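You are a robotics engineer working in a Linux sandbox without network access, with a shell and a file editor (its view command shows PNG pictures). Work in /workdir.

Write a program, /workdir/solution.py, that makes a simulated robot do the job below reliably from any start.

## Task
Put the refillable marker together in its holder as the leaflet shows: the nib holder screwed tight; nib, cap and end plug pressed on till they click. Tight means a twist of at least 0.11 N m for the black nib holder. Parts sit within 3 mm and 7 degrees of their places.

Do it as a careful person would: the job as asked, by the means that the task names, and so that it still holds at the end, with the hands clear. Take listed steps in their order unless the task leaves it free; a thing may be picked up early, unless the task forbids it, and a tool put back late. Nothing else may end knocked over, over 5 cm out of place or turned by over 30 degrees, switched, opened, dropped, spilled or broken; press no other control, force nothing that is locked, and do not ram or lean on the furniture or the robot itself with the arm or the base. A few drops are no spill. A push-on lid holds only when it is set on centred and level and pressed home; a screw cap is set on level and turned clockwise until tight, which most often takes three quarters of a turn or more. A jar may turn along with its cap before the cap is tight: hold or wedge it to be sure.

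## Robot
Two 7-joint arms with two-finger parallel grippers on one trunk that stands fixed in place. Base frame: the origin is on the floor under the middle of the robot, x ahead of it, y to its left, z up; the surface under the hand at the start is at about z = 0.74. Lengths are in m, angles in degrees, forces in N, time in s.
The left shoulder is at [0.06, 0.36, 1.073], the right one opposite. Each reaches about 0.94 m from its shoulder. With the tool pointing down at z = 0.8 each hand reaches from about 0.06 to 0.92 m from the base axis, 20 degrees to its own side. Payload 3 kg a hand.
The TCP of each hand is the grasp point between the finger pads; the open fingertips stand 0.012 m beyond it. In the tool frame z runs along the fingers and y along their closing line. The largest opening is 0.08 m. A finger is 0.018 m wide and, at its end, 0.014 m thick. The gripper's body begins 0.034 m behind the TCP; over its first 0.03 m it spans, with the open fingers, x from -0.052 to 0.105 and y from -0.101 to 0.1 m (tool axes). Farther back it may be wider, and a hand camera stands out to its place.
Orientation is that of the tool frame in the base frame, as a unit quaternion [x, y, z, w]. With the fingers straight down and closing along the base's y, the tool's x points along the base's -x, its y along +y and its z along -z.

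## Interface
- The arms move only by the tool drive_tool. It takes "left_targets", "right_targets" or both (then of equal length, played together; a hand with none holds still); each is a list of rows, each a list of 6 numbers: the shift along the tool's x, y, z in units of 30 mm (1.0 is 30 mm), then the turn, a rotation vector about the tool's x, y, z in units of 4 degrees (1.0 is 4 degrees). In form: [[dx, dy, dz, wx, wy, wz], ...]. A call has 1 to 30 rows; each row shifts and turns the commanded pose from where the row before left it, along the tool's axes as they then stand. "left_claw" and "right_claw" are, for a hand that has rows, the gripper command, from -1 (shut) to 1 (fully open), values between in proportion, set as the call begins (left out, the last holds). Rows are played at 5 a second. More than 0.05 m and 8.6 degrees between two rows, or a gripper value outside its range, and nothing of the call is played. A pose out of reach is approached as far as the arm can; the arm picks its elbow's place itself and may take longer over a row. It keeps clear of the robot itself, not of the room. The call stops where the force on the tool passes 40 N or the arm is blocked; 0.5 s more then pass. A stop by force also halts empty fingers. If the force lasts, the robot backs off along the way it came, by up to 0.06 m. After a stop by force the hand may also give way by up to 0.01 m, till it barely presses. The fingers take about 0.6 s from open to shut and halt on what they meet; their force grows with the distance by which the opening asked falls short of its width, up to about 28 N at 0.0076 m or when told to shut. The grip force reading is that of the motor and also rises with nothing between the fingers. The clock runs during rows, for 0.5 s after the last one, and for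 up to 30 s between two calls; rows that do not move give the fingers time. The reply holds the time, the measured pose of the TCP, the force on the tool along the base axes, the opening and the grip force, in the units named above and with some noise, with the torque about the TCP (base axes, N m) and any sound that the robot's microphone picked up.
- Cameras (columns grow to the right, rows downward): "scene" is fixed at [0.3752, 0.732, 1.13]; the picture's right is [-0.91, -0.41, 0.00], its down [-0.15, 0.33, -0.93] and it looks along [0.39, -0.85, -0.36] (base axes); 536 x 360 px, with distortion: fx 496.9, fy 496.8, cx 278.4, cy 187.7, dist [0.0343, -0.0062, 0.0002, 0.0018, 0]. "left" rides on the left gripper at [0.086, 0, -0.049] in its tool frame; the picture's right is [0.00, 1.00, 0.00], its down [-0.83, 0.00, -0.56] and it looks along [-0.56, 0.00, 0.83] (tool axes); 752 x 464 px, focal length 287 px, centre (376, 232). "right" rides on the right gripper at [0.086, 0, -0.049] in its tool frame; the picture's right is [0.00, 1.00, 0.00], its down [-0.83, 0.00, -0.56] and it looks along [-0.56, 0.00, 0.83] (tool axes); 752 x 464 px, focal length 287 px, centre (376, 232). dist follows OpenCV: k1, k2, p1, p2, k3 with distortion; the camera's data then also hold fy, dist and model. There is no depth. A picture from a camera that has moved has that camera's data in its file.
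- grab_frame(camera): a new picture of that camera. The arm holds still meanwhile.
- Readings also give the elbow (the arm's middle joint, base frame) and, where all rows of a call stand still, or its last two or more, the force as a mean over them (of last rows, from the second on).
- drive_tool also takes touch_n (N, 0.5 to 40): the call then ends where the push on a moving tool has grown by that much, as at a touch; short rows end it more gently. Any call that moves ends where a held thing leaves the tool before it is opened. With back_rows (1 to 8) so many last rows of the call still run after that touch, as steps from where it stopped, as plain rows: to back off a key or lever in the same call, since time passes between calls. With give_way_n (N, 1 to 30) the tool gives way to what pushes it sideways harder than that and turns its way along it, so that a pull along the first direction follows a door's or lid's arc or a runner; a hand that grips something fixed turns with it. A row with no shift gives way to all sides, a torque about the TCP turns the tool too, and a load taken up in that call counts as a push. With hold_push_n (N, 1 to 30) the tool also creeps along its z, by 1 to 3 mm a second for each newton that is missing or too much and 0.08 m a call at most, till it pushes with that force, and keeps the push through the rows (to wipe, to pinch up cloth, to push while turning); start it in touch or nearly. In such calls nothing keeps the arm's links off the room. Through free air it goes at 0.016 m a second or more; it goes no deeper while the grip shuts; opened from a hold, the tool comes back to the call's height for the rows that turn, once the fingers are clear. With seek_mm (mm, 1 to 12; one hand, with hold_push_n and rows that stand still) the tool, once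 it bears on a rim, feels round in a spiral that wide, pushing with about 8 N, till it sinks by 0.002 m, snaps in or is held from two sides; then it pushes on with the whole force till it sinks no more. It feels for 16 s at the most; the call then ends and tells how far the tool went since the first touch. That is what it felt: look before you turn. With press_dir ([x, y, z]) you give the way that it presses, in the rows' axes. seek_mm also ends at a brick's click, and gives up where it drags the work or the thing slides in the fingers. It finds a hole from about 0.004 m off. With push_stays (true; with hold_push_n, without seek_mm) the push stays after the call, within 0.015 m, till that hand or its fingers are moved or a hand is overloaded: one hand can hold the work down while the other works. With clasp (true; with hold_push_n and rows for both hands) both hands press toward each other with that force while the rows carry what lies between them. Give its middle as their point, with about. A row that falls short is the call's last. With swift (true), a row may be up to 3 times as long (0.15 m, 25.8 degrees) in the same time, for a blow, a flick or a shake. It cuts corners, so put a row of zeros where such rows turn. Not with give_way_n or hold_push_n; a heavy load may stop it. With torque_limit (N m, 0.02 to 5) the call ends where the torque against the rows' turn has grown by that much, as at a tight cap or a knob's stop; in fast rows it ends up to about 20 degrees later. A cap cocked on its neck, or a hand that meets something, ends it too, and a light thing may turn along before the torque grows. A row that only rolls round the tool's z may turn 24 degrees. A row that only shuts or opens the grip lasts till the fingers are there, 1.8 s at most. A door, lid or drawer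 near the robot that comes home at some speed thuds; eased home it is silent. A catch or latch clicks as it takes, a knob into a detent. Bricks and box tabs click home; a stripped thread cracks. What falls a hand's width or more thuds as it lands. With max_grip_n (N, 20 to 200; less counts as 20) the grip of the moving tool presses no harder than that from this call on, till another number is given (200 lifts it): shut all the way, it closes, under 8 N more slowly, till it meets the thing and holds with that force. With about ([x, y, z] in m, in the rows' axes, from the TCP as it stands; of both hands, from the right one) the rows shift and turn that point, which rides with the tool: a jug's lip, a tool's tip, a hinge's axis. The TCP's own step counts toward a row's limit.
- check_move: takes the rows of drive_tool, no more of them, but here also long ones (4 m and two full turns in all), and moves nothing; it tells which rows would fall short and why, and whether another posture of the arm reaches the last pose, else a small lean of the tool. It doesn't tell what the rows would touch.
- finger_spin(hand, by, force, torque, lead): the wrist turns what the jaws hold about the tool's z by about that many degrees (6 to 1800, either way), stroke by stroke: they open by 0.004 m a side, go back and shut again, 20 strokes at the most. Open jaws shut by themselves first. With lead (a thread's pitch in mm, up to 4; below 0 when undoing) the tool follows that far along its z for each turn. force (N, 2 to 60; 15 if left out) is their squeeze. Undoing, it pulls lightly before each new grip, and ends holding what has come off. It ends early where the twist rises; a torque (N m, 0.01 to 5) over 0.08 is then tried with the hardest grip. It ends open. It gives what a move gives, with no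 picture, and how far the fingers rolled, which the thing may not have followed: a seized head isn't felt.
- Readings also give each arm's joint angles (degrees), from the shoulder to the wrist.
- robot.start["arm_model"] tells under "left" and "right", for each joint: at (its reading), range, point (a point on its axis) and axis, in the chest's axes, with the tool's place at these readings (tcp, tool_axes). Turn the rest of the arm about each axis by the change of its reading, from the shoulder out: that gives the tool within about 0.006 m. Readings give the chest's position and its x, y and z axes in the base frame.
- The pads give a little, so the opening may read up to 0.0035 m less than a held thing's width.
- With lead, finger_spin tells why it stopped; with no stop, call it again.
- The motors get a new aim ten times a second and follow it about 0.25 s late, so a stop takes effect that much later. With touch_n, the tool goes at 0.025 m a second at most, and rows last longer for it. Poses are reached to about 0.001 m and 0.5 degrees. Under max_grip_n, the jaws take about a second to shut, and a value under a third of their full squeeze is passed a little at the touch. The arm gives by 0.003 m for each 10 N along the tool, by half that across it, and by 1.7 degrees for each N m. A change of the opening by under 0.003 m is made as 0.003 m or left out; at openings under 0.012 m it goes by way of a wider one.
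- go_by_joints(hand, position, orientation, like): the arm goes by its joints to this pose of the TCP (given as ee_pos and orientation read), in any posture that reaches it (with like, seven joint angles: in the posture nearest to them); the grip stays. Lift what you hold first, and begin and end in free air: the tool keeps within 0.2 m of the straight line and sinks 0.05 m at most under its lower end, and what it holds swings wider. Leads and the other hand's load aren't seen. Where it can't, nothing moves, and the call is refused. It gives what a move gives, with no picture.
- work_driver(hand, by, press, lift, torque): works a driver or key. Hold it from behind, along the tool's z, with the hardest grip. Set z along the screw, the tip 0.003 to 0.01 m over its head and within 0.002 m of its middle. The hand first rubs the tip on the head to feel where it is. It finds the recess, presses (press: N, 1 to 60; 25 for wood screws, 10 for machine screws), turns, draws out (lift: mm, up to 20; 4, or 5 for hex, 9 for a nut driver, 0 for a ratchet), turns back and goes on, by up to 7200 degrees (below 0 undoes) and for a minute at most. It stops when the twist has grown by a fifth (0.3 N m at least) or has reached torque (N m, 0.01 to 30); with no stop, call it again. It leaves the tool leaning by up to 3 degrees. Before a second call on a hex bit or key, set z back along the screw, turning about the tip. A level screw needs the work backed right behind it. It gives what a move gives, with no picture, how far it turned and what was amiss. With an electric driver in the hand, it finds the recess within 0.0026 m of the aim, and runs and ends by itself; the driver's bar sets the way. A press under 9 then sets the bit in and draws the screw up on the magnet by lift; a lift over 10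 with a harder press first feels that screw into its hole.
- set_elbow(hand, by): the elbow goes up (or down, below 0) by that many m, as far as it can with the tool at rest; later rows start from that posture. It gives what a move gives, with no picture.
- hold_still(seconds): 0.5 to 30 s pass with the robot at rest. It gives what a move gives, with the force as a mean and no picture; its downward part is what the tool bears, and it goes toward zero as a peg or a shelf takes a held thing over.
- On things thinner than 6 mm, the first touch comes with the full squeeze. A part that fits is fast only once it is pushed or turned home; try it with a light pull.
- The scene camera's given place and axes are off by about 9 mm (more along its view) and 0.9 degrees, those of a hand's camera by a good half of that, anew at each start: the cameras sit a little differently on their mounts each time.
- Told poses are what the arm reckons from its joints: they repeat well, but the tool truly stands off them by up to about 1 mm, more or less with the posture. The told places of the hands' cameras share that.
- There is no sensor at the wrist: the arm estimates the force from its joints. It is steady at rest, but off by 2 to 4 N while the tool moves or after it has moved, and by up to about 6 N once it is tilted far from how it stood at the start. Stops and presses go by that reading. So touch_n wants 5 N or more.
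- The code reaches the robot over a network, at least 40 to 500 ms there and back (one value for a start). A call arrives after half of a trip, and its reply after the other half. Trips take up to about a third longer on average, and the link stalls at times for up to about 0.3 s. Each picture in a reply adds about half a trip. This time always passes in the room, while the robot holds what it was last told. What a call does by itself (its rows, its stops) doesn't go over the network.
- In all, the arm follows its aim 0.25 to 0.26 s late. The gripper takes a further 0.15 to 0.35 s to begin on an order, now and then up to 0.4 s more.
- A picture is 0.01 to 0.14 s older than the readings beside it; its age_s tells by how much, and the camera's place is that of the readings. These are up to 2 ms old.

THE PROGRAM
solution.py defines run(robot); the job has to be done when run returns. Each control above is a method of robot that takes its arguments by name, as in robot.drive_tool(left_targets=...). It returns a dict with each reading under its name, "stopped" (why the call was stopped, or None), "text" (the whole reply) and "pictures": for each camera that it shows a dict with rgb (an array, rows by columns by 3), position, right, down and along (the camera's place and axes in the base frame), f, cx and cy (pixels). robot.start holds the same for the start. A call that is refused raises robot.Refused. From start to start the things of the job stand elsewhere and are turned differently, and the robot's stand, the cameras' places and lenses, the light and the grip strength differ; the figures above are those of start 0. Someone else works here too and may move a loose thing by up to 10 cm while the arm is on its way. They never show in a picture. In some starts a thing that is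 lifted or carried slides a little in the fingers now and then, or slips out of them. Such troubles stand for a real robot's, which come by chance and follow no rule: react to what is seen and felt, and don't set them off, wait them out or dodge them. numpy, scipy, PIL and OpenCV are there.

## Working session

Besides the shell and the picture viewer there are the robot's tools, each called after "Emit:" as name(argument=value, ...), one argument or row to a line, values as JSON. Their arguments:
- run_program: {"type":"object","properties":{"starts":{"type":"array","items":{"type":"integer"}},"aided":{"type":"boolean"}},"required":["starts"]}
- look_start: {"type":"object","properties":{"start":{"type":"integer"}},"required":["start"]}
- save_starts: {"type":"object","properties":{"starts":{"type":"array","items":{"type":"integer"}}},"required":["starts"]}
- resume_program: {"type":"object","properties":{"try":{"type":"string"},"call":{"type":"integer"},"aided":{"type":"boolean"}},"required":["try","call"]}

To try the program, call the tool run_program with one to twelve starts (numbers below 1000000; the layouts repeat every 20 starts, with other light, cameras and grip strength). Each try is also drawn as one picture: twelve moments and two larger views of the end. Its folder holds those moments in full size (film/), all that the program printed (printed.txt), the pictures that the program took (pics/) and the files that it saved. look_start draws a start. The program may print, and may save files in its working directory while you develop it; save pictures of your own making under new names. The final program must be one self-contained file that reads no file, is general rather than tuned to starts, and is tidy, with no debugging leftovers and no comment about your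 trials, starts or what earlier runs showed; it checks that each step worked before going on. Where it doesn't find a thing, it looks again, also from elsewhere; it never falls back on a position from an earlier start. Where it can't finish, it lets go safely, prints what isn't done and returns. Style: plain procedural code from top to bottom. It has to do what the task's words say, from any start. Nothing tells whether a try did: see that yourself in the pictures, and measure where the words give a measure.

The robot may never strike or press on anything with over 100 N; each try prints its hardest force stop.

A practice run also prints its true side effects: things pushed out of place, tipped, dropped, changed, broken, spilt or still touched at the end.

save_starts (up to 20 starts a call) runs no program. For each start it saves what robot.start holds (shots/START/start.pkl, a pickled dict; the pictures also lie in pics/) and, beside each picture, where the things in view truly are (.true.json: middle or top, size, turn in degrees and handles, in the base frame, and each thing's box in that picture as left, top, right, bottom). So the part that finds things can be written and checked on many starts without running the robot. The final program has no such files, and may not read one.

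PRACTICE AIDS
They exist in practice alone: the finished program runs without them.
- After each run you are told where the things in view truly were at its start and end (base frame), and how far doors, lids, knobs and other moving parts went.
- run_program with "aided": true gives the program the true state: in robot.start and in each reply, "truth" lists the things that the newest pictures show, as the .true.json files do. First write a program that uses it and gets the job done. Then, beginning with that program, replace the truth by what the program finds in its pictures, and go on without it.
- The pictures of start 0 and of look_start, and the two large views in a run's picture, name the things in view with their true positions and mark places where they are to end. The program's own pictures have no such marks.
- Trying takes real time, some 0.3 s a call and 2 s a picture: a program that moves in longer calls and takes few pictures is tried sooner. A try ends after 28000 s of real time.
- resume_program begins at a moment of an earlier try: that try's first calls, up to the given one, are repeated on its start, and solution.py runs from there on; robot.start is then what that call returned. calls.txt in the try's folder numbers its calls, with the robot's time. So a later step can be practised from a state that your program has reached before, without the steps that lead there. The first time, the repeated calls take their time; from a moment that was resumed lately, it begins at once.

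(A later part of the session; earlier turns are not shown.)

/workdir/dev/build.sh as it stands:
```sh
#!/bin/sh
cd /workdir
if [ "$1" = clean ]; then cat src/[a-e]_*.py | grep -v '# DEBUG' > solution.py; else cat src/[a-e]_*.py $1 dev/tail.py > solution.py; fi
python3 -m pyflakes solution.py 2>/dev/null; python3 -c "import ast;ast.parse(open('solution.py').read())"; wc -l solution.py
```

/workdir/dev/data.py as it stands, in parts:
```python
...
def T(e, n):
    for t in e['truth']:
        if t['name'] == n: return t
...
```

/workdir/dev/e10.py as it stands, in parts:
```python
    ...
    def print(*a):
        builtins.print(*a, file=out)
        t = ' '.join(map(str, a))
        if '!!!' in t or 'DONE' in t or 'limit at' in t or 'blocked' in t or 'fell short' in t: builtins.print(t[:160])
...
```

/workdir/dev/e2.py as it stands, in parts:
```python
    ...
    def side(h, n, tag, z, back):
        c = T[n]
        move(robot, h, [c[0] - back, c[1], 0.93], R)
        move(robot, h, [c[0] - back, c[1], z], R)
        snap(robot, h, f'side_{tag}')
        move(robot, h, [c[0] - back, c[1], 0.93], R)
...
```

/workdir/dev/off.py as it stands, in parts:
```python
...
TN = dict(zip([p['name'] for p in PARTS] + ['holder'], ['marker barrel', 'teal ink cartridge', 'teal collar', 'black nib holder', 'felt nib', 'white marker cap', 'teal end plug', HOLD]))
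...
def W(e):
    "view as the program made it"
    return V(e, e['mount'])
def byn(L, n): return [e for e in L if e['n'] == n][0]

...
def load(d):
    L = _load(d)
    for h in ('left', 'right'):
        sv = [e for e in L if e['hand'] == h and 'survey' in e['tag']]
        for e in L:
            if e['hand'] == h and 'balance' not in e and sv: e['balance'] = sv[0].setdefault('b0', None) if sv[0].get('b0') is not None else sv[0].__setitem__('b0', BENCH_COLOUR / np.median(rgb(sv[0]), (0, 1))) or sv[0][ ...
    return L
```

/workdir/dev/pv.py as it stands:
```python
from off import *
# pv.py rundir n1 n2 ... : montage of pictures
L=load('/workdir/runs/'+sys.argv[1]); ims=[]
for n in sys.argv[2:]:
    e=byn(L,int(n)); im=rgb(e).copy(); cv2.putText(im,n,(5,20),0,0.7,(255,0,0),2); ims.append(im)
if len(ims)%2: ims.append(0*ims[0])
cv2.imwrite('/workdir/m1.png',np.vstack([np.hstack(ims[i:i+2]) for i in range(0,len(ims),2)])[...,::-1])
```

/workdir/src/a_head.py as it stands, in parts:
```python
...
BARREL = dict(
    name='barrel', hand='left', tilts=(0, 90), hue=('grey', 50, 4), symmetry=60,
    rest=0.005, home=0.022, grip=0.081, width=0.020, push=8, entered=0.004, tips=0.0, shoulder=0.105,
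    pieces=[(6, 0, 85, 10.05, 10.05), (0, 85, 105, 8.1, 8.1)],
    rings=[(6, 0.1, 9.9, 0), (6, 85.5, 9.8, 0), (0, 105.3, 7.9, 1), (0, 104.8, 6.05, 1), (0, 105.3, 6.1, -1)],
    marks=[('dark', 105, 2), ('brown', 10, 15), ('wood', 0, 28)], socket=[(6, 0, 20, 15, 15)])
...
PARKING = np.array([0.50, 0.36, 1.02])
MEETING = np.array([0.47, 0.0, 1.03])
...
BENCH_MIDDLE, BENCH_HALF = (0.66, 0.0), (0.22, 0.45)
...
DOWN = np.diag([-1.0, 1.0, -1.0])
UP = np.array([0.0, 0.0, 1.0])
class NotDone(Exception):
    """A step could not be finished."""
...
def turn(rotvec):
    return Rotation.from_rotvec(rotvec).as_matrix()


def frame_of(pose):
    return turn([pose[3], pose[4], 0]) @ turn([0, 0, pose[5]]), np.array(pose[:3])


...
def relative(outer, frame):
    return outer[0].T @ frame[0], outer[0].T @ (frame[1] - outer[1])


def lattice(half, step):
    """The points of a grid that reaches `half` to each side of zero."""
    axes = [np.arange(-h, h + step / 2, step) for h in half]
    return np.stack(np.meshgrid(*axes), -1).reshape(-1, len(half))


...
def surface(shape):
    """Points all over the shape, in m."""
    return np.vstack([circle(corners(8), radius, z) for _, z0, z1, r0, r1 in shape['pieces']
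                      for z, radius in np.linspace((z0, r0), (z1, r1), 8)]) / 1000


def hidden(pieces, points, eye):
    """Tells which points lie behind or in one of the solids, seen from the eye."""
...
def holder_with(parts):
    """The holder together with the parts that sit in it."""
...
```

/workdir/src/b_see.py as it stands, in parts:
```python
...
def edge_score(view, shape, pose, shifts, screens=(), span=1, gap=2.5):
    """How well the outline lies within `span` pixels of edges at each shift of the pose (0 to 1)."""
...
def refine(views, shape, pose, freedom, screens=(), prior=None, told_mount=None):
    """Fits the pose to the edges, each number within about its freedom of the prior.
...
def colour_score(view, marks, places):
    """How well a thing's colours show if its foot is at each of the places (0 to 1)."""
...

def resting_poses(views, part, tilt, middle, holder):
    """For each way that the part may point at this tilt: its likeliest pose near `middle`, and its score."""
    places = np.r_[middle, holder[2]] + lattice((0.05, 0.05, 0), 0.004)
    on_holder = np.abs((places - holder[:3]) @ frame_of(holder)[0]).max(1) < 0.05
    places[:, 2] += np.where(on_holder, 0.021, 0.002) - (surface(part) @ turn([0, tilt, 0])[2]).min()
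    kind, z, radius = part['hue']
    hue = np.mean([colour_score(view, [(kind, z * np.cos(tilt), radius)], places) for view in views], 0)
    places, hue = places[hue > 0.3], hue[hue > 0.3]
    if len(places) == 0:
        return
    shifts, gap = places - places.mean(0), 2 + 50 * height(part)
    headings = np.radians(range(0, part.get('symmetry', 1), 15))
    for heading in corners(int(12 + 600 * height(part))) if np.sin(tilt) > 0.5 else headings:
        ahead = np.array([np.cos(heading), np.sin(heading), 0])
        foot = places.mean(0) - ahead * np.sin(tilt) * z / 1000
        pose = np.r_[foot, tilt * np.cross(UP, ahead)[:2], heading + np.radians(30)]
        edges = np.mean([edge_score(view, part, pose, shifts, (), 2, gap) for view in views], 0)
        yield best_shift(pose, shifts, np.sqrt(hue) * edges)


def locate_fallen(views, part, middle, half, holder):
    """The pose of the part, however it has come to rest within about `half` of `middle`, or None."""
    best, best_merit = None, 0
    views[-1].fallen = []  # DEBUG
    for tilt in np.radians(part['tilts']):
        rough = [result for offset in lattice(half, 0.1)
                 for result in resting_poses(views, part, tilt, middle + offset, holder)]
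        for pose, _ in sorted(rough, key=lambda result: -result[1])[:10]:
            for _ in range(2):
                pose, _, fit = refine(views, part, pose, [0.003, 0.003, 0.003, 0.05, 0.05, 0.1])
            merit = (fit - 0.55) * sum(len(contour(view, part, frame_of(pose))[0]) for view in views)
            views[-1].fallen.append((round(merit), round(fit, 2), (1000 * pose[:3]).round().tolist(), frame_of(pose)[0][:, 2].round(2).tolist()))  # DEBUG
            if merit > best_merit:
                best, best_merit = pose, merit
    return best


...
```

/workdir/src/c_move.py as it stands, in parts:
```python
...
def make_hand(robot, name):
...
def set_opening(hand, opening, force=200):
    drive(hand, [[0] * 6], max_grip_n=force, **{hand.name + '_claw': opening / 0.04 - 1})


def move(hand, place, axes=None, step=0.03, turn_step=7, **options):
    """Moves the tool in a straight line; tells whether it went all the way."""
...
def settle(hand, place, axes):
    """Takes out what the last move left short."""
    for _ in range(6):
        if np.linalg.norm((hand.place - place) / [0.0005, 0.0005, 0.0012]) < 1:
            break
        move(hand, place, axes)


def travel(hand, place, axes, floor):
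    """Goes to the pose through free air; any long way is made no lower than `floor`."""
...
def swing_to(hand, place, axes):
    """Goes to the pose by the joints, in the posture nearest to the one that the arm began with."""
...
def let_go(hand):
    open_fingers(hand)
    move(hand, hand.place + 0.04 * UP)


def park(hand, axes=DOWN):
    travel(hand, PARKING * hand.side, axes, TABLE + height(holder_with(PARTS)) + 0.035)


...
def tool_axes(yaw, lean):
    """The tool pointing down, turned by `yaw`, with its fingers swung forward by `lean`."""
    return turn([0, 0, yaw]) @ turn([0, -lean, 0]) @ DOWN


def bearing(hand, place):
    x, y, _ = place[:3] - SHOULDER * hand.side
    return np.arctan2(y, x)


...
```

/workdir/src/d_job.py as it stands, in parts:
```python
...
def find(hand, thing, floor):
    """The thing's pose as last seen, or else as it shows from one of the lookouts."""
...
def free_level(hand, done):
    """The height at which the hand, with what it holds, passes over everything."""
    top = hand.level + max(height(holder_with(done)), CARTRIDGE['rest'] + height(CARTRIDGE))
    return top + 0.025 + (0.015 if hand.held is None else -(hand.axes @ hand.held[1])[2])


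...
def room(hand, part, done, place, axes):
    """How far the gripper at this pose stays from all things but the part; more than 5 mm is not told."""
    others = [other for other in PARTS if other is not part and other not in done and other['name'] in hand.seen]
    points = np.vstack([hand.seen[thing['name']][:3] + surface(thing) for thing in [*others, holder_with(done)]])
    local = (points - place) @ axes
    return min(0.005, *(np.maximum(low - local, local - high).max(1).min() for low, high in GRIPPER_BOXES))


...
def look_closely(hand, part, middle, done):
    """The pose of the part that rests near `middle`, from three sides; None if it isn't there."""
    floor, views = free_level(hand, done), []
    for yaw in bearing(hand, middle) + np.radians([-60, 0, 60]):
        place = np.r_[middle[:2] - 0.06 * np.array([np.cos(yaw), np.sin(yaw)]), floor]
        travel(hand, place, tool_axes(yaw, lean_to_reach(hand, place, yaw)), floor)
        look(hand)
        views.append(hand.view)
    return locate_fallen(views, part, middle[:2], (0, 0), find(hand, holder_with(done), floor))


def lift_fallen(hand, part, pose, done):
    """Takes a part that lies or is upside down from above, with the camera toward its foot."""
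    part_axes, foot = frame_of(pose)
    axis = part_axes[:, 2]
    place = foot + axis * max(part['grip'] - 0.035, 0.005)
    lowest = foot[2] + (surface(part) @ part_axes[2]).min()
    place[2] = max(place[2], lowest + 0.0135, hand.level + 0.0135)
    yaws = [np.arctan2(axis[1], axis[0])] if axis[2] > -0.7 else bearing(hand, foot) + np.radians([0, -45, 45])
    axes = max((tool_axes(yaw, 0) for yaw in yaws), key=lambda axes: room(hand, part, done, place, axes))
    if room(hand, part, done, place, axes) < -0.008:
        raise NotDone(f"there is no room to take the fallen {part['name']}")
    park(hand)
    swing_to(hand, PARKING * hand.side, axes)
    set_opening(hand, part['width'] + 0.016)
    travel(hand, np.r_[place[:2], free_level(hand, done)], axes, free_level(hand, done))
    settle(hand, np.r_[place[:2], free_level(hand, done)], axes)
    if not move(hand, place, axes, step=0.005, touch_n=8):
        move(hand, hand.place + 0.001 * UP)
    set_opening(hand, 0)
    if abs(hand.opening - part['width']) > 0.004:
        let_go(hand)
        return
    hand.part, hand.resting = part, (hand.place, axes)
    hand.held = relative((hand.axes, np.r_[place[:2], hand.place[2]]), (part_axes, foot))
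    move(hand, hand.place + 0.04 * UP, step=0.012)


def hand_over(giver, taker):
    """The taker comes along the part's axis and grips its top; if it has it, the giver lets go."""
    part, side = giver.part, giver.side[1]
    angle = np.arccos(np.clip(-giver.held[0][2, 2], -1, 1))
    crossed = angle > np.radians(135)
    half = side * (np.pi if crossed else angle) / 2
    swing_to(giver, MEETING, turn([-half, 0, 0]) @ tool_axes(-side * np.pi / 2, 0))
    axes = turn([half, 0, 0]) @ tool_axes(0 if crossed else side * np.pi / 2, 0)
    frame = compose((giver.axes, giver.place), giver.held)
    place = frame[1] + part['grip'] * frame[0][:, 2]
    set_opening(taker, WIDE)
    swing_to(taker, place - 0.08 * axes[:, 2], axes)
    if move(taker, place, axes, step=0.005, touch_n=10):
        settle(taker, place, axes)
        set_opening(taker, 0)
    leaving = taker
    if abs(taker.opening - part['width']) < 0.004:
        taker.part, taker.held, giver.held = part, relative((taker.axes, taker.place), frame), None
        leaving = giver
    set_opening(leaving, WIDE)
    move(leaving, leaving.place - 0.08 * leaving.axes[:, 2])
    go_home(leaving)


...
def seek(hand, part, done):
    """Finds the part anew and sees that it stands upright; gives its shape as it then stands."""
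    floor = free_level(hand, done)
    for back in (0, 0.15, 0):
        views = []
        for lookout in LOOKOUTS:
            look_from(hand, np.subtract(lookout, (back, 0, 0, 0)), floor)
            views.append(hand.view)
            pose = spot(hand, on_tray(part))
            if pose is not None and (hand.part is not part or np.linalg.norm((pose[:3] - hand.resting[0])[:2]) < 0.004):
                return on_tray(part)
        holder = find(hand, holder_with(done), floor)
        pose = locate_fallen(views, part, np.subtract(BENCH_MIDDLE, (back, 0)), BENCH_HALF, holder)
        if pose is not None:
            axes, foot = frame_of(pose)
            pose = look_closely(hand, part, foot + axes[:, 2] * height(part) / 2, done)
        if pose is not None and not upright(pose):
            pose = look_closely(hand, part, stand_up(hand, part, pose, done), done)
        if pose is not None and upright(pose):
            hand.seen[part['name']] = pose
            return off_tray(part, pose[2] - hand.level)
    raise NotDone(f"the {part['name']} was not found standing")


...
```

```bash
cd /workdir/dev; python3 pv.py 028_start362 51 53 55 57 61 65; sed -n '/> seek/,$p' ../runs/028_start360/full.txt | grep -B12 -A2 '< look_closely' | cut -c1-150 | head -40
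```

```text
    > look_closely l barrel [660.2, 252.7, 758.2] ..
      79 t194 l [639.3, 309.0, 893.4] [-0.2, 0.4, -70.4] F [-1.4, 0.9, -0.9] Mz 0.02 op 0.0515 0.1   
      80 picture 
      81 t197 l [601.7, 263.0, 893.1] [0.0, 0.0, -9.9] F [0.4, 1.7, -1.4] Mz 0.05 op 0.0515 0.0   
      82 picture 
      83 t200 l [621.0, 206.9, 893.0] [0.1, -0.0, 49.7] F [-0.2, 1.0, -0.7] Mz 0.1 op 0.0515 0.2   
      84 picture 
      > locate_fallen .. barrel [660.2, 252.7] (0, 0) [697.8, 84.0, 740.0] [0.0, 0.0, 17.2]
      < locate_fallen [612.6, 254.3, 754.5] [3.7, 89.9, 384.9] 
          (116, 0.75, [613.0, 254.0, 755.0], [1.0, -0.04, -0.0])
          (-116, 0.38, [716.0, 252.0, 752.0], [-1.0, 0.06, -0.03])
          (-177, 0.28, [687.0, 255.0, 750.0], [-1.0, -0.02, 0.07])
    < look_closely [612.6, 254.3, 754.5] [3.7, 89.9, 384.9] 
    > stand_up l barrel [612.6, 254.3, 754.5] [3.7, 89.9, 384.9] ..
      > lift_fallen l barrel [612.6, 254.3, 754.5] [3.7, 89.9, 384.9] ..
```

View /workdir/m1.png

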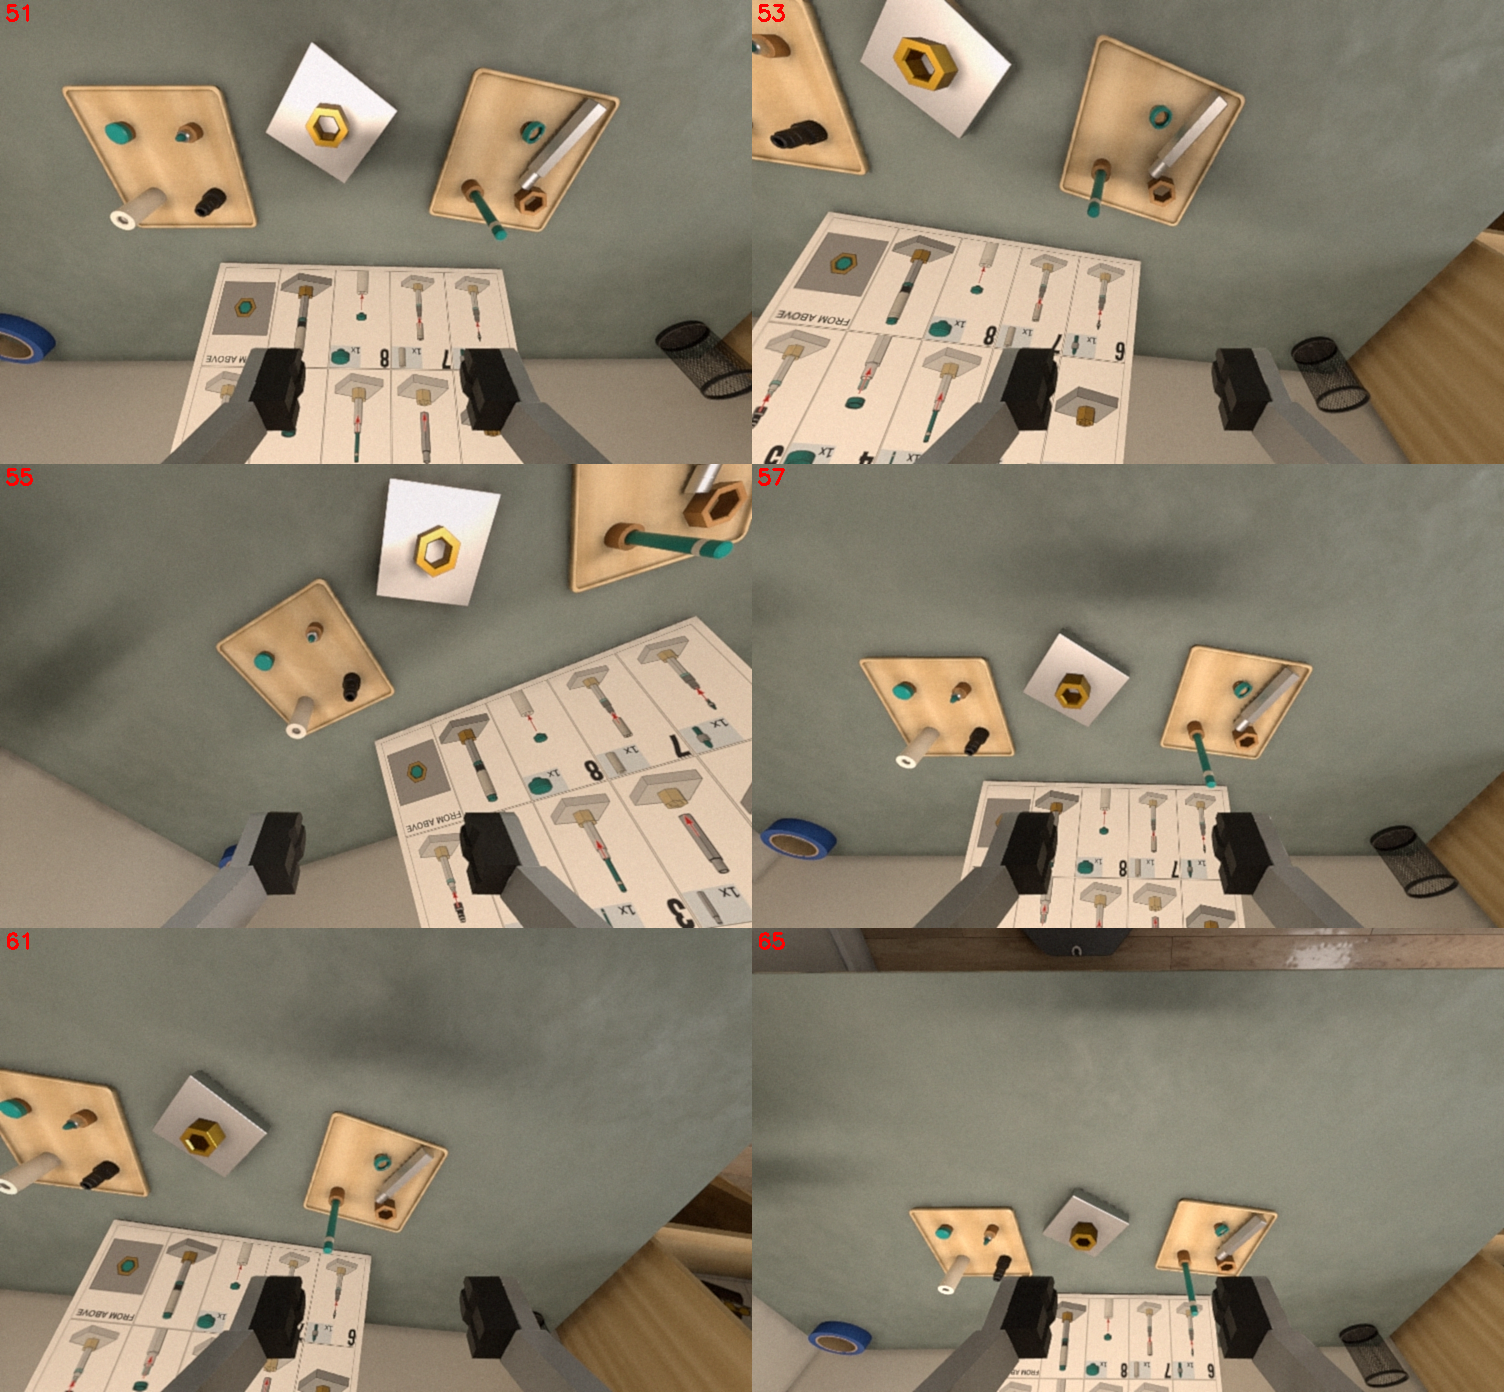

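```bash
cd /workdir/dev; cat > ft2.py <<'E'
from off import *
L=load('/workdir/runs/028_start362'); es=[byn(L,n) for n in (51,53,55,57)]; views=[W(e) for e in es]
t=T(es[0],TN['barrel']); c=np.array(t['centre']); print(c,t['tilt'])
for k in ('grey','light','wood','white'): print(k,[round(colour_score(v,[(k,0,4)],c[None])[0],2) for v in views])
holder=es[0]['seen']['holder']
for hue in (('grey',50,4),('light',50,4)):
    part=dict(BARREL,hue=hue); t0=time.time()
    R=[r for o in lattice(BENCH_HALF,0.1) for r in resting_poses(views,part,np.pi/2,BENCH_MIDDLE+o,holder)]
    R.sort(key=lambda r:-r[1]); print(time.time()-t0)
    print([(k,round(s,2)) for k,(p,s) in enumerate(R[:200]) if np.linalg.norm(p[:3]+frame_of(p)[0][:,2]*0.052-c)<0.01], [round(s,2) for p,s in R[:12]])
    for p,s in R[:3]:
        for _ in range(2): p,_,fit=refine(views,part,p,[0.003,0.003,0.003,0.05,0.05,0.1])
        print(p[:3].round(3),round(fit,2))
E
python3 ft2.py
```

```text
[0.62 0.32 0.76] 90
grey [np.float64(1.0), np.float64(1.0), np.float64(0.0), np.float64(1.0)]
light [np.float64(1.0), np.float64(1.0), np.float64(0.0), np.float64(1.0)]
wood [np.float64(0.0), np.float64(0.0), np.float64(0.0), np.float64(0.0)]
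white [np.float64(0.6), np.float64(0.94), np.float64(0.0), np.float64(0.46)]
26.79044461250305
[(28, np.float64(0.67)), (32, np.float64(0.67)), (34, np.float64(0.67)), (81, np.float64(0.63)), (111, np.float64(0.62)), (128, np.float64(0.61))] [np.float64(0.74), np.float64(0.73), np.float64(0.72), np.float64(0.72), np.float64(0.71), np.float64(0.71), np.float64(0.71), np.float64(0.7), np.float64(0.7), np.float64(0.7), np.float64(0.7), np.float64(0.69)]
[ 0.81 -0.01  0.75] 0.3
[ 0.8  -0.    0.75] 0.32
[0.79 0.06 0.75] 0.31
31.530235290527344
[(64, np.float64(0.68))] [np.float64(0.75), np.float64(0.75), np.float64(0.74), np.float64(0.73), np.float64(0.73), np.float64(0.73), np.float64(0.72), np.float64(0.72), np.float64(0.72), np.float64(0.72), np.float64(0.71), np.float64(0.71)]
[0.69 0.33 0.75] 0.27
[0.69 0.33 0.75] 0.28
[ 0.81 -0.01  0.75] 0.3
```

```bash
cd /workdir; cat > dev/ed.py <<'E'
def sub(path, pairs):
    s = open(path).read()
    for a, b in pairs:
        assert s.count(a) == 1, (path, a, s.count(a))
        s = s.replace(a, b)
    open(path, 'w').write(s)
def between(path, a, b, new):
    s = open(path).read(); i = s.index(a); j = s.index(b, i + 1)
    open(path, 'w').write(s[:i] + new + s[j:])
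E
python3 - <<'E'
import sys; sys.path.insert(0,'dev')
from ed import *
sub('src/b_see.py', [
("""def resting_poses(""", '''def but_worst(scores):
    """The mean over the views without the worst one, in which the thing may be hidden."""
    return np.sort(scores, 0)[1:].mean(0)


def resting_poses('''),
("hue = np.mean([colour_score(view, [(kind, z * np.cos(tilt), radius)], places) for view in views], 0)", "hue = but_worst([colour_score(view, [(kind, z * np.cos(tilt), radius)], places) for view in views])"),
("edges = np.mean([edge_score(view, part, pose, shifts, (), 2, gap) for view in views], 0)", "edges = but_worst([edge_score(view, part, pose, shifts, (), 2, gap) for view in views])"),
("def locate_fallen(views, part, middle, half, holder):", "def locate_fallen(views, part, middle, half, holder, least_fit):"),
("(fit - 0.55)", "(fit - least_fit)"),
("[:10]:", "[:20]:"),
])
between('src/d_job.py', 'def lift_fallen(', 'def hand_over(', '''def lift_fallen(hand, part, pose, done):
    """Takes a part that lies or is upside down from above, near its foot and with the camera on that side."""
    part_axes, foot = frame_of(pose)
    axis = part_axes[:, 2]
    lowest = max(hand.level, foot[2] + (surface(part) @ part_axes[2]).min())
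    places = foot + np.outer(np.linspace(max(part['grip'] - 0.035, 0.005), 0.005, 5), axis)
    places[:, 2] = np.maximum(places[:, 2], lowest + 0.0135)
    yaws = [np.arctan2(axis[1], axis[0])] if axis[2] > -0.7 else bearing(hand, foot) + np.radians([0, -45, 45])
    grips = [(place, tool_axes(yaw, 0)) for place in places for yaw in yaws]
    place, axes = max(grips, key=lambda grip: room(hand, part, done, *grip))
    if room(hand, part, done, place, axes) < -0.008:
        raise NotDone(f"there is no room to take the fallen {part['name']}")
    park(hand)
    swing_to(hand, PARKING * hand.side, axes)
    set_opening(hand, part['width'] + 0.016)
    above = np.r_[place[:2], free_level(hand, done)]
    travel(hand, above, axes, above[2])
    settle(hand, above, axes)
    if not move(hand, place, axes, step=0.005, touch_n=8):
        move(hand, hand.place + 0.001 * UP)
    set_opening(hand, 0)
    if abs(hand.opening - part['width']) > 0.004:
        let_go(hand)
        return
    hand.part, hand.resting = part, (hand.place, axes)
    hand.held = relative((hand.axes, np.r_[place[:2], hand.place[2]]), (part_axes, foot))
    move(hand, hand.place + 0.04 * UP, step=0.012)


''')
sub('src/d_job.py', [
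("find(hand, holder_with(done), floor))", "find(hand, holder_with(done), floor), 0.55)"),
("BENCH_HALF, holder)", "BENCH_HALF, holder, 0.45)"),
])
E
sed -i 's/^    print(\[l.strip.*$//' dev/x22.py; dev/build.sh dev/x22.py
```

```text
1236 solution.py
```

Emit:
run_program(
  starts=[360,362,363,364],
  aided=true,
)

```text
start 360: the program ran to its end; ended at 249 s after 99 calls; force stops 0; side effects: pen barrel is still touched; picture: runs/029_start360/film.png
truly, at the start (base frame, m): steel marker holder middle [0.698, 0.084, 0.764], turned -163.0 degrees; marker barrel middle [0.734, 0.302, 0.797], turned -111.0 degrees; teal ink cartridge middle [0.706, 0.231, 0.799], turned -111.0 degrees; teal collar middle [0.647, 0.295, 0.754], turned -111.0 degrees; black nib holder middle [0.729, -0.082, 0.766], turned -90.0 degrees; felt nib middle [0.649, -0.082, 0.764], turned -90.0 degrees; white marker cap middle [0.729, -0.158, 0.775], turned -90.0 degrees; teal end plug middle [0.649, -0.158, 0.754], turned -90.0 degrees; nib tray middle [0.689, -0.12, 0.75], turned -90.0 degrees; barrel tray middle [0.683, 0.281, 0.753], turned -111.0 degrees
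truly, at the end (base frame, m): steel marker holder middle [0.698, 0.084, 0.764], turned -163.0 degrees; marker barrel middle [0.529, 0.14, 1.027], turned 91.0 degrees; teal ink cartridge middle [0.706, 0.231, 0.799], turned -119.0 degrees; teal collar middle [0.649, 0.295, 0.754], turned -108.0 degrees; black nib holder middle [0.729, -0.082, 0.766], turned -90.0 degrees; felt nib middle [0.649, -0.082, 0.764], turned -90.0 degrees; white marker cap middle [0.729, -0.158, 0.775], turned -90.0 degrees; teal end plug middle [0.649, -0.158, 0.754], turned -90.0 degrees; barrel tray middle [0.683, 0.281, 0.753], turned -111.0 degrees; nib tray middle [0.689, -0.12, 0.75], turned -90.0 degrees
dropped barrel call 48
FAILED the right arm was stopped on its way
{'pick_up': 2, 'choose_grip': 1, 'check_grip': 1}

start 362: the program ran to its end; ended at 226 s after 85 calls; force stops 0; side effects: none; picture: runs/029_start362/film.png
truly, at the start (base frame, m): steel marker holder middle [0.586, 0.071, 0.764], turned -36.0 degrees; marker barrel middle [0.681, 0.31, 0.797], turned -100.0 degrees; teal ink cartridge middle [0.667, 0.236, 0.799], turned -100.0 degrees; teal collar middle [0.598, 0.287, 0.754], turned -100.0 degrees; black nib holder middle [0.679, -0.082, 0.766], turned -90.0 degrees; felt nib middle [0.599, -0.082, 0.764], turned -90.0 degrees; white marker cap middle [0.679, -0.158, 0.775], turned -90.0 degrees; teal end plug middle [0.599, -0.158, 0.754], turned -90.0 degrees; nib tray middle [0.639, -0.12, 0.75], turned -90.0 degrees; barrel tray middle [0.635, 0.28, 0.753], turned -100.0 degrees
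truly, at the end (base frame, m): steel marker holder middle [0.586, 0.071, 0.764], turned -36.0 degrees; marker barrel middle [0.574, 0.312, 0.759], turned -91.0 degrees; teal ink cartridge middle [0.668, 0.236, 0.799], turned -100.0 degrees; teal collar middle [0.598, 0.289, 0.754], turned -100.0 degrees; black nib holder middle [0.679, -0.082, 0.766], turned -90.0 degrees; felt nib middle [0.599, -0.082, 0.764], turned -90.0 degrees; white marker cap middle [0.679, -0.158, 0.775], turned -90.0 degrees; teal end plug middle [0.599, -0.158, 0.754], turned -90.0 degrees; barrel tray middle [0.635, 0.28, 0.753], turned -100.0 degrees; nib tray middle [0.639, -0.12, 0.75], turned -90.0 degrees
dropped barrel call 49
FAILED the barrel was not found standing
{'pick_up': 2, 'choose_grip': 1, 'check_grip': 1}

start 363: the program ran to its end; ended at 289 s after 156 calls; force stops 0; side effects: none; picture: runs/029_start363/film.png
truly, at the start (base frame, m): steel marker holder middle [0.649, 0.019, 0.764], turned 89.0 degrees; marker barrel middle [0.686, 0.262, 0.797], turned -104.0 degrees; teal ink cartridge middle [0.667, 0.188, 0.799], turned -104.0 degrees; teal collar middle [0.601, 0.244, 0.754], turned -104.0 degrees; black nib holder middle [0.687, -0.164, 0.766], turned -95.0 degrees; felt nib middle [0.607, -0.156, 0.764], turned -95.0 degrees; white marker cap middle [0.68, -0.24, 0.775], turned -95.0 degrees; teal end plug middle [0.6, -0.232, 0.754], turned -95.0 degrees; nib tray middle [0.643, -0.198, 0.75], turned -95.0 degrees; barrel tray middle [0.638, 0.235, 0.753], turned -104.0 degrees; marker leaflet middle [0.868, 0.139, 0.873], turned -88.0 degrees
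truly, at the end (base frame, m): steel marker holder middle [0.649, 0.019, 0.764], turned 89.0 degrees; marker barrel middle [0.686, 0.262, 0.797], turned -104.0 degrees; teal ink cartridge middle [0.667, 0.188, 0.799], turned -104.0 degrees; teal collar middle [0.601, 0.244, 0.754], turned -104.0 degrees; black nib holder middle [0.687, -0.164, 0.766], turned -95.0 degrees; felt nib middle [0.607, -0.156, 0.764], turned -95.0 degrees; white marker cap middle [0.507, 0.019, 0.77], turned -107.0 degrees; teal end plug middle [0.601, -0.232, 0.754], turned -95.0 degrees; barrel tray middle [0.638, 0.235, 0.753], turned -104.0 degrees; nib tray middle [0.643, -0.198, 0.75], turned -95.0 degrees
dropped cap call 49
picked up again 0.0238
{'pick_up': 2, 'choose_grip': 2, 'check_grip': 2}

start 364: the program ran to its end; ended at 219 s after 98 calls; force stops 0; side effects: none; picture: runs/029_start364/film.png
truly, at the start (base frame, m): steel marker holder middle [0.598, 0.079, 0.764], turned 109.0 degrees; marker barrel middle [0.666, 0.325, 0.797], turned -75.0 degrees; teal ink cartridge middle [0.685, 0.252, 0.799], turned -75.0 degrees; teal collar middle [0.6, 0.269, 0.754], turned -75.0 degrees; black nib holder middle [0.679, -0.082, 0.766], turned -90.0 degrees; felt nib middle [0.599, -0.082, 0.764], turned -90.0 degrees; white marker cap middle [0.679, -0.158, 0.775], turned -90.0 degrees; teal end plug middle [0.599, -0.158, 0.754], turned -90.0 degrees; nib tray middle [0.639, -0.12, 0.75], turned -90.0 degrees; barrel tray middle [0.637, 0.278, 0.753], turned -75.0 degrees; marker leaflet middle [0.885, 0.0, 0.873], turned -87.0 degrees
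truly, at the end (base frame, m): steel marker holder middle [0.598, 0.079, 0.764], turned 109.0 degrees; marker barrel middle [0.665, 0.263, 0.755], turned -35.0 degrees; teal ink cartridge middle [0.685, 0.252, 0.799], turned -75.0 degrees; teal collar middle [0.6, 0.268, 0.754], turned -75.0 degrees; black nib holder middle [0.679, -0.082, 0.766], turned -90.0 degrees; felt nib middle [0.599, -0.082, 0.764], turned -90.0 degrees; white marker cap middle [0.679, -0.158, 0.775], turned -90.0 degrees; teal end plug middle [0.599, -0.158, 0.754], turned -90.0 degrees; barrel tray middle [0.636, 0.278, 0.753], turned -75.0 degrees; nib tray middle [0.639, -0.12, 0.75], turned -90.0 degrees
dropped barrel call 49
FAILED there is no room to take the fallen barrel
{'pick_up': 2, 'choose_grip': 1, 'check_grip': 1}
```

```bash
cd /workdir; f(){ sed -E 's/ Mz \S+//; s/,//g; s/^ +//' | cut -c1-${1:-190}; }; sed -n '/> stand_up/,$p' runs/029_start360/full.txt | f 260| head -50; echo; sed -n '/> seek/,$p' runs/029_start362/full.txt | grep -A3 'locate_fallen' | f 100; echo;  sed -n '/> stand_up/,/< stand_up/p' runs/029_start363/full.txt | grep -v '^ *>' | f 150
```

```text
> stand_up l barrel [621.6 257.3 755.1] [-5.8 89.9 31.9] ..
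> lift_fallen l barrel [621.6 257.3 755.1] [-5.8 89.9 31.9] ..
81 t201 l [632.6 214.8 975.9] [0.1 -0.0 50.9] F [-1.0 0.1 -1.9] op 0.0515 0.1   
82 t203 l [499.5 360.4 1019.3] [-0.1 -0.0 -0.1] F [0.8 -1.0 -0.9] op 0.0515 0.1   
83 go_by_joints left [499.7 360.1 1019.8] [1.5 -14.9 -1.6 143.2 -0.3 51.5 3.9] op 0.0515 None 
84 t207 l [499.8 360.0 1020.0] [0.1 -0.1 3.7] F [-0.2 0.6 -0.6] op 0.0355 0.0   
85 t209 l [626.7 257.5 893.1] [-0.2 0.1 3.8] F [-0.7 0.5 -0.8] op 0.0355 0.1   
> settle l [626.6 257.7 893.3] ..
86 t216 l [626.3 257.2 758.4] [0.2 0.3 3.8] F [0.0 -0.1 -0.3] op 0.0355 0.1    {collar 649 295 748 t8}
87 t217 l [626.3 257.3 758.5] [0.2 0.3 3.8] F [0.2 -0.2 -0.1] op 0.0221 43.3   
88 t219 l [625.7 257.2 798.6] [0.2 0.3 3.8] F [-0.9 0.8 -2.8] op 0.0221 42.9    {barrel 672 261 785 t90}
89 t221 l [625.1 258.1 974.9] [0.2 0.5 3.8] F [0.3 -0.3 -2.1] op 0.0221 43.2    {barrel 672 261 961 t90}
90 t223 l [500.0 359.8 1017.9] [0.1 0.2 3.8] F [0.5 0.2 -0.8] op 0.0221 43.1    {barrel 547 363 1004 t90}
> hand_over l r
91 go_by_joints left [469.6 0.4 1030.1] [-57.5 61.1 91.4 138.8 -50.4 26.6 -25.4] op 0.0221 None  {barrel 470 -35 1017 t45}
92 t230 r [500.1 -359.4 1019.6] [-0.1 -0.2 0.0] F [0.2 1.5 0.6] op 0.0518 0.0    {barrel 470 -36 1017 t45}
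93 go_by_joints right [492.0 -245.8 1193.5] [53.2 -43.2 -35.6 141.8 -17.1 48.8 -22.5] op 0.0518 stopped (right hand): the arm was blocked (forearm on something outside); the commanded pose is now the measured one 
> go_home l
94 go_by_joints left [500.1 360.1 1019.9] [1.2 -14.8 -1.2 143.0 -0.4 51.8 0.0] op 0.0221 None  {barrel 547 360 1006 t90}
> go_home r
95 t244 r [497.1 -318.1 1079.8] [-4.7 -27.5 52.3] F [0.2 2.0 0.8] op 0.0518 0.1 STOP stopped in row 6 (right hand): the arm was blocked (forearm on something outside)  
> go_home l
96 t245 l [499.9 360.1 1020.0] [0.0 0.0 -0.3] F [-1.5 -0.4 -1.1] op 0.0221 43.2   
97 go_by_joints left [499.9 360.1 1020.0] [1.2 -14.8 -1.2 143.0 -0.4 51.8 0.0] op 0.0221 None 
98 t249 l [481.8 139.6 1030.6] [0.0 0.1 0.2] F [-0.7 1.3 0.1] op 0.0221 43.2    {barrel 529 140 1017 t90}
99 picture 

> locate_fallen .. barrel [660.0 0.0] (0.2200 0.4500) [586.9 69.7 740.6] [0.0 0.0 144.6] 0.4500
(-35 0.39 [520.0 321.0 750.0] [1.0 -0.09 0.02])
(-82 0.34 [794.0 59.0 755.0] [0.44 -0.9 0.03])
(-94 0.35 [798.0 -100.0 754.0] [0.12 0.99 0.02])
--
> locate_fallen .. barrel [510.0 0.0] (0.2200 0.4500) [586.9 69.7 740.6] [0.0 0.0 144.6] 0.4500
< locate_fallen [523.9 318.5 760.7] [3.9 93.8 25.9] 
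(44 0.51 [524.0 318.0 761.0] [1.0 -0.04 -0.07])
(6 0.46 [518.0 326.0 753.0] [0.99 -0.14 0.04])
(-47 0.4 [619.0 313.0 756.0] [-0.99 0.1 -0.0])
--
> locate_fallen .. barrel [576.2 316.3] (0 0) [586.9 69.7 740.6] [0.0 0.0 144.6] 0.5500
(-58 0.45 [524.0 317.0 759.0] [1.0 -0.03 -0.06])
(-58 0.45 [523.0 321.0 753.0] [1.0 -0.08 -0.01])
(-74 0.42 [527.0 301.0 754.0] [1.0 0.1 -0.02])
--
> locate_fallen .. barrel [660.0 0.0] (0.2200 0.4500) [586.9 69.7 740.6] [0.0 0.0 144.6] 0.4500
(-10 0.43 [521.0 321.0 749.0] [1.0 -0.06 -0.0])
(-82 0.35 [800.0 5.0 755.0] [0.11 -0.99 0.01])
(-95 0.34 [798.0 -100.0 756.0] [0.11 0.99 0.03])

83 t166 r [449.3 -76.4 974.8] [0.0 0.0 102.0] F [1.2 0.8 -0.8] op 0.0517 0.0   
84 t170 r [500.1 -360.2 1020.5] [0.0 0.1 0.0] F [-0.2 0.6 -0.9] op 0.0517 0.0   
85 go_by_joints right [500.5 -359.8 1020.1] [-2.7 -14.6 2.7 142.7 0.7 52.0 -24.8] op 0.0517 None 
86 t176 r [500.6 -359.8 1020.1] [-0.1 0.1 24.2] F [1.2 0.5 -1.3] op 0.0398 0.0   
87 t179 r [418.7 -24.9 893.9] [-0.2 0.0 24.6] F [0.6 -0.3 0.6] op 0.0398 0.1   
88 t180 r [419.5 -26.2 894.0] [0.4 -0.2 24.3] F [-0.2 0.6 -0.4] op 0.0398 0.1   
89 t180 r [420.3 -25.3 892.9] [-0.2 -0.1 24.2] F [0.2 -0.3 0.6] op 0.0398 0.1   
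90 t181 r [419.7 -25.9 892.9] [0.2 0.2 24.2] F [0.4 0.0 0.3] op 0.0398 0.0   
91 t188 r [419.8 -25.8 753.5] [-0.1 -0.3 24.4] F [-0.8 -0.1 0.7] op 0.0398 0.0   
92 t189 r [419.8 -25.8 753.5] [-0.1 -0.3 24.4] F [-0.6 -0.1 0.8] op 0.0227 33.7   
93 t190 r [420.1 -25.9 793.2] [-0.1 -0.3 24.4] F [0.3 1.1 -1.4] op 0.0227 33.7    {cap 439 -18 776 t90}
94 t192 r [420.4 -25.2 975.4] [-0.2 -0.2 24.4] F [1.4 1.5 -1.6] op 0.0227 33.6    {cap 439 -17 958 t90}
95 t195 r [500.6 -360.7 1019.8] [-0.1 -0.3 24.4] F [1.0 1.4 0.4] op 0.0227 34.0    {cap 519 -353 1003 t90}
96 go_by_joints right [470.3 -0.0 1030.4] [-57.4 61.8 91.2 138.7 -50.5 26.5 -25.7] op 0.0227 None  {cap 470 15 1011 t45}
97 t201 l [499.4 359.2 1020.7] [0.0 0.1 0.3] F [-1.8 1.8 -0.6] op 0.052 0.0    {cap 471 15 1011 t45}
98 go_by_joints left [470.5 82.3 1110.9] [105.3 -67.8 -73.0 141.3 -40.0 41.9 -33.2] op 0.052 None 
99 t208 l [470.8 25.4 1054.2] [-0.1 -45.4 -89.7] F [-1.9 1.2 0.3] op 0.052 0.1    {cap 470 15 1011 t45}
100 t209 l [470.1 26.2 1054.6] [-0.0 -45.4 -90.3] F [-1.2 1.4 -0.1] op 0.052 0.0    {cap 471 16 1011 t45}
101 t210 l [470.2 25.0 1054.4] [0.4 -45.2 -90.0] F [-1.7 2.8 0.4] op 0.052 0.0    {cap 470 16 1011 t45}
102 t211 l [469.8 26.0 1054.4] [-0.1 -45.5 -90.3] F [-1.9 0.9 0.2] op 0.052 0.1    {cap 470 15 1011 t45}
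103 t212 l [470.9 25.7 1054.2] [-0.1 -45.4 -89.7] F [-1.3 2.2 0.2] op 0.052 0.1    {cap 470 16 1011 t45}
104 t212 l [470.0 24.5 1054.3] [-0.1 -45.4 -89.8] F [-0.8 3.2 0.1] op 0.052 0.0    {cap 470 15 1011 t45}
105 t213 l [469.9 26.0 1054.4] [0.5 -45.1 -90.7] F [-2.0 1.9 0.0] op 0.052 0.1   
106 t214 l [470.1 26.1 1054.4] [0.5 -45.1 -90.7] F [-1.6 2.3 0.0] op 0.024 33.6   
107 t216 r [470.3 0.1 1030.1] [-0.1 -45.3 89.9] F [2.8 0.3 -0.1] op 0.0517 0.1   
108 t217 r [469.4 -56.9 1086.8] [-0.3 -45.3 90.2] F [1.8 0.0 -0.7] op 0.0517 0.1   
109 go_by_joints right [500.5 -359.9 1019.7] [-4.1 -14.7 4.2 142.9 1.1 51.8 -0.7] op 0.0517 None 
110 t223 r [500.5 -359.7 1019.7] [-0.3 0.0 0.0] F [1.3 0.6 0.0] op 0.0517 0.0   
111 go_by_joints right [500.5 -359.7 1019.7] [-4.1 -14.7 4.2 142.9 1.0 51.8 -0.7] op 0.0517 None 
112 go_by_joints left [500.0 359.7 1019.4] [6.2 -14.9 -6.0 143.1 -2.1 51.6 1.5] op 0.024 None  {cap 499 360 974 t0}
113 go_by_joints left [500.4 360.2 1020.2] [32.3 -17.3 -31.8 142.7 -11.2 52.7 -28.3] op 0.024 None  {cap 500 360 975 t0}
114 t232 l [506.3 19.4 922.5] [0.0 -0.1 -37.4] F [-0.6 2.0 -0.6] op 0.024 33.9    {cap 506 19 877 t0}
115 t233 l [507.6 19.4 825.0] [-0.1 -0.1 -37.4] F [-1.1 1.6 -0.1] op 0.024 34.4    {cap 507 20 780 t0}
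116 t236 l [508.3 19.3 788.8] [-0.1 -0.1 -37.4] F [-0.2 0.8 0.9] op 0.024 34.0    {cap 508 19 743 t0}
117 t236 l [507.4 18.7 786.9] [-0.1 -0.0 -37.4] F [-0.9 1.5 0.1] op 0.024 34.0    {cap 507 19 741 t0}
118 t237 l [508.4 19.4 785.5] [0.0 0.0 -37.4] F [-1.1 0.6 2.7] op 0.024 33.9    {cap 508 19 740 t0}
119 t238 l [508.3 19.5 785.5] [0.0 -0.1 -37.4] F [-0.8 0.2 6.9] op 0.024 34.2   
120 t239 l [508.3 19.4 785.5] [0.0 0.0 -37.4] F [-1.4 0.9 3.3] op 0.024 33.7   
121 t240 l [507.9 19.6 785.1] [0.0 0.0 -37.4] F [-0.8 1.0 1.2] op 0.052 0.2    {cap 507 20 740 t0}
122 t241 l [507.6 19.4 824.9] [0.0 -0.1 -37.4] F [-0.6 1.7 -1.8] op 0.052 0.0   
123 t242 l [507.2 19.0 974.9] [0.0 0.0 -37.4] F [-0.1 1.2 -1.6] op 0.052 0.0   
124 t246 l [499.3 359.8 1021.2] [-0.1 -0.1 -37.4] F [-1.7 -0.3 -1.7] op 0.052 0.0   
125 go_by_joints left [499.4 359.8 1019.4] [6.0 -14.9 -5.9 143.1 -1.8 51.8 1.5] op 0.052 None 
< stand_up [508.0 19.2 785.3] 
```

View /workdir/runs/029_start360/film.png

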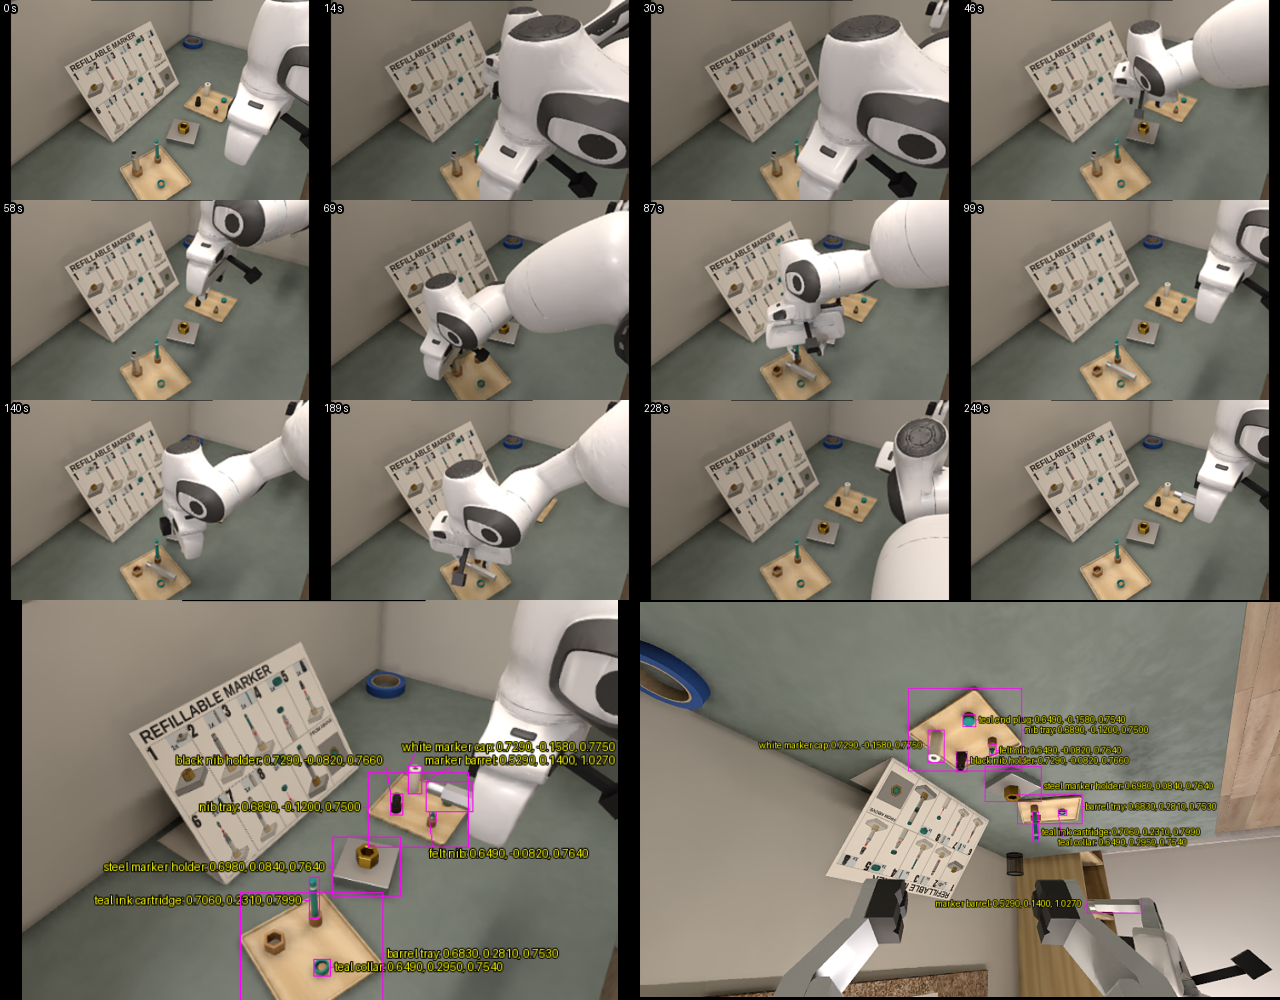

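```bash
cd /workdir; cat > dev/x23.py <<'E'


def run(robot):
    left, right = make_hand(robot, 'left'), make_hand(robot, 'right')
    def rep(tag, h, ok): print(tag, h.name[0], ok, np.round(robot.last[h.name + '_joint angles']).astype(int).tolist(), np.round(robot.last[h.name + '_elbow'], 2).tolist(), robot.last['stopped'] or '')
    park(left); park(right)
    for h in (left, right):
        s = h.side[1]
        M = MEETING; b = bearing(h, M)
        ax = tool_axes(b, np.pi / 2)
        rep('pre', h, move(h, M - 0.11 * ax[:, 2], ax))
        rep('in', h, move(h, M - 0.03 * ax[:, 2], ax))
        ax2 = tool_axes(-s * np.pi / 2, np.pi / 2)
        rep('face', h, move(h, M - 0.1 * ax2[:, 2], ax2))
        rep('face in', h, move(h, M, ax2))
        rep('roll', h, move(h, M, ax2 @ turn([0, 0, -s * np.pi / 2])))
        rep('unroll', h, move(h, M, ax2))
        rep('roll2', h, move(h, M, ax2 @ turn([0, 0, s * np.pi / 2])))
        rep('home', h, move(h, PARKING * h.side, DOWN))
        if h is left:
            for yaw in (60, 100, 120, 140, 60, 0, -90, -170, -200, -220, -100, 0): rep('yaw %d' % yaw, h, move(h, PARKING * h.side, tool_axes(s * np.radians(yaw), 0)))
E
dev/build.sh dev/x23.py
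```

```text
1230 solution.py
```

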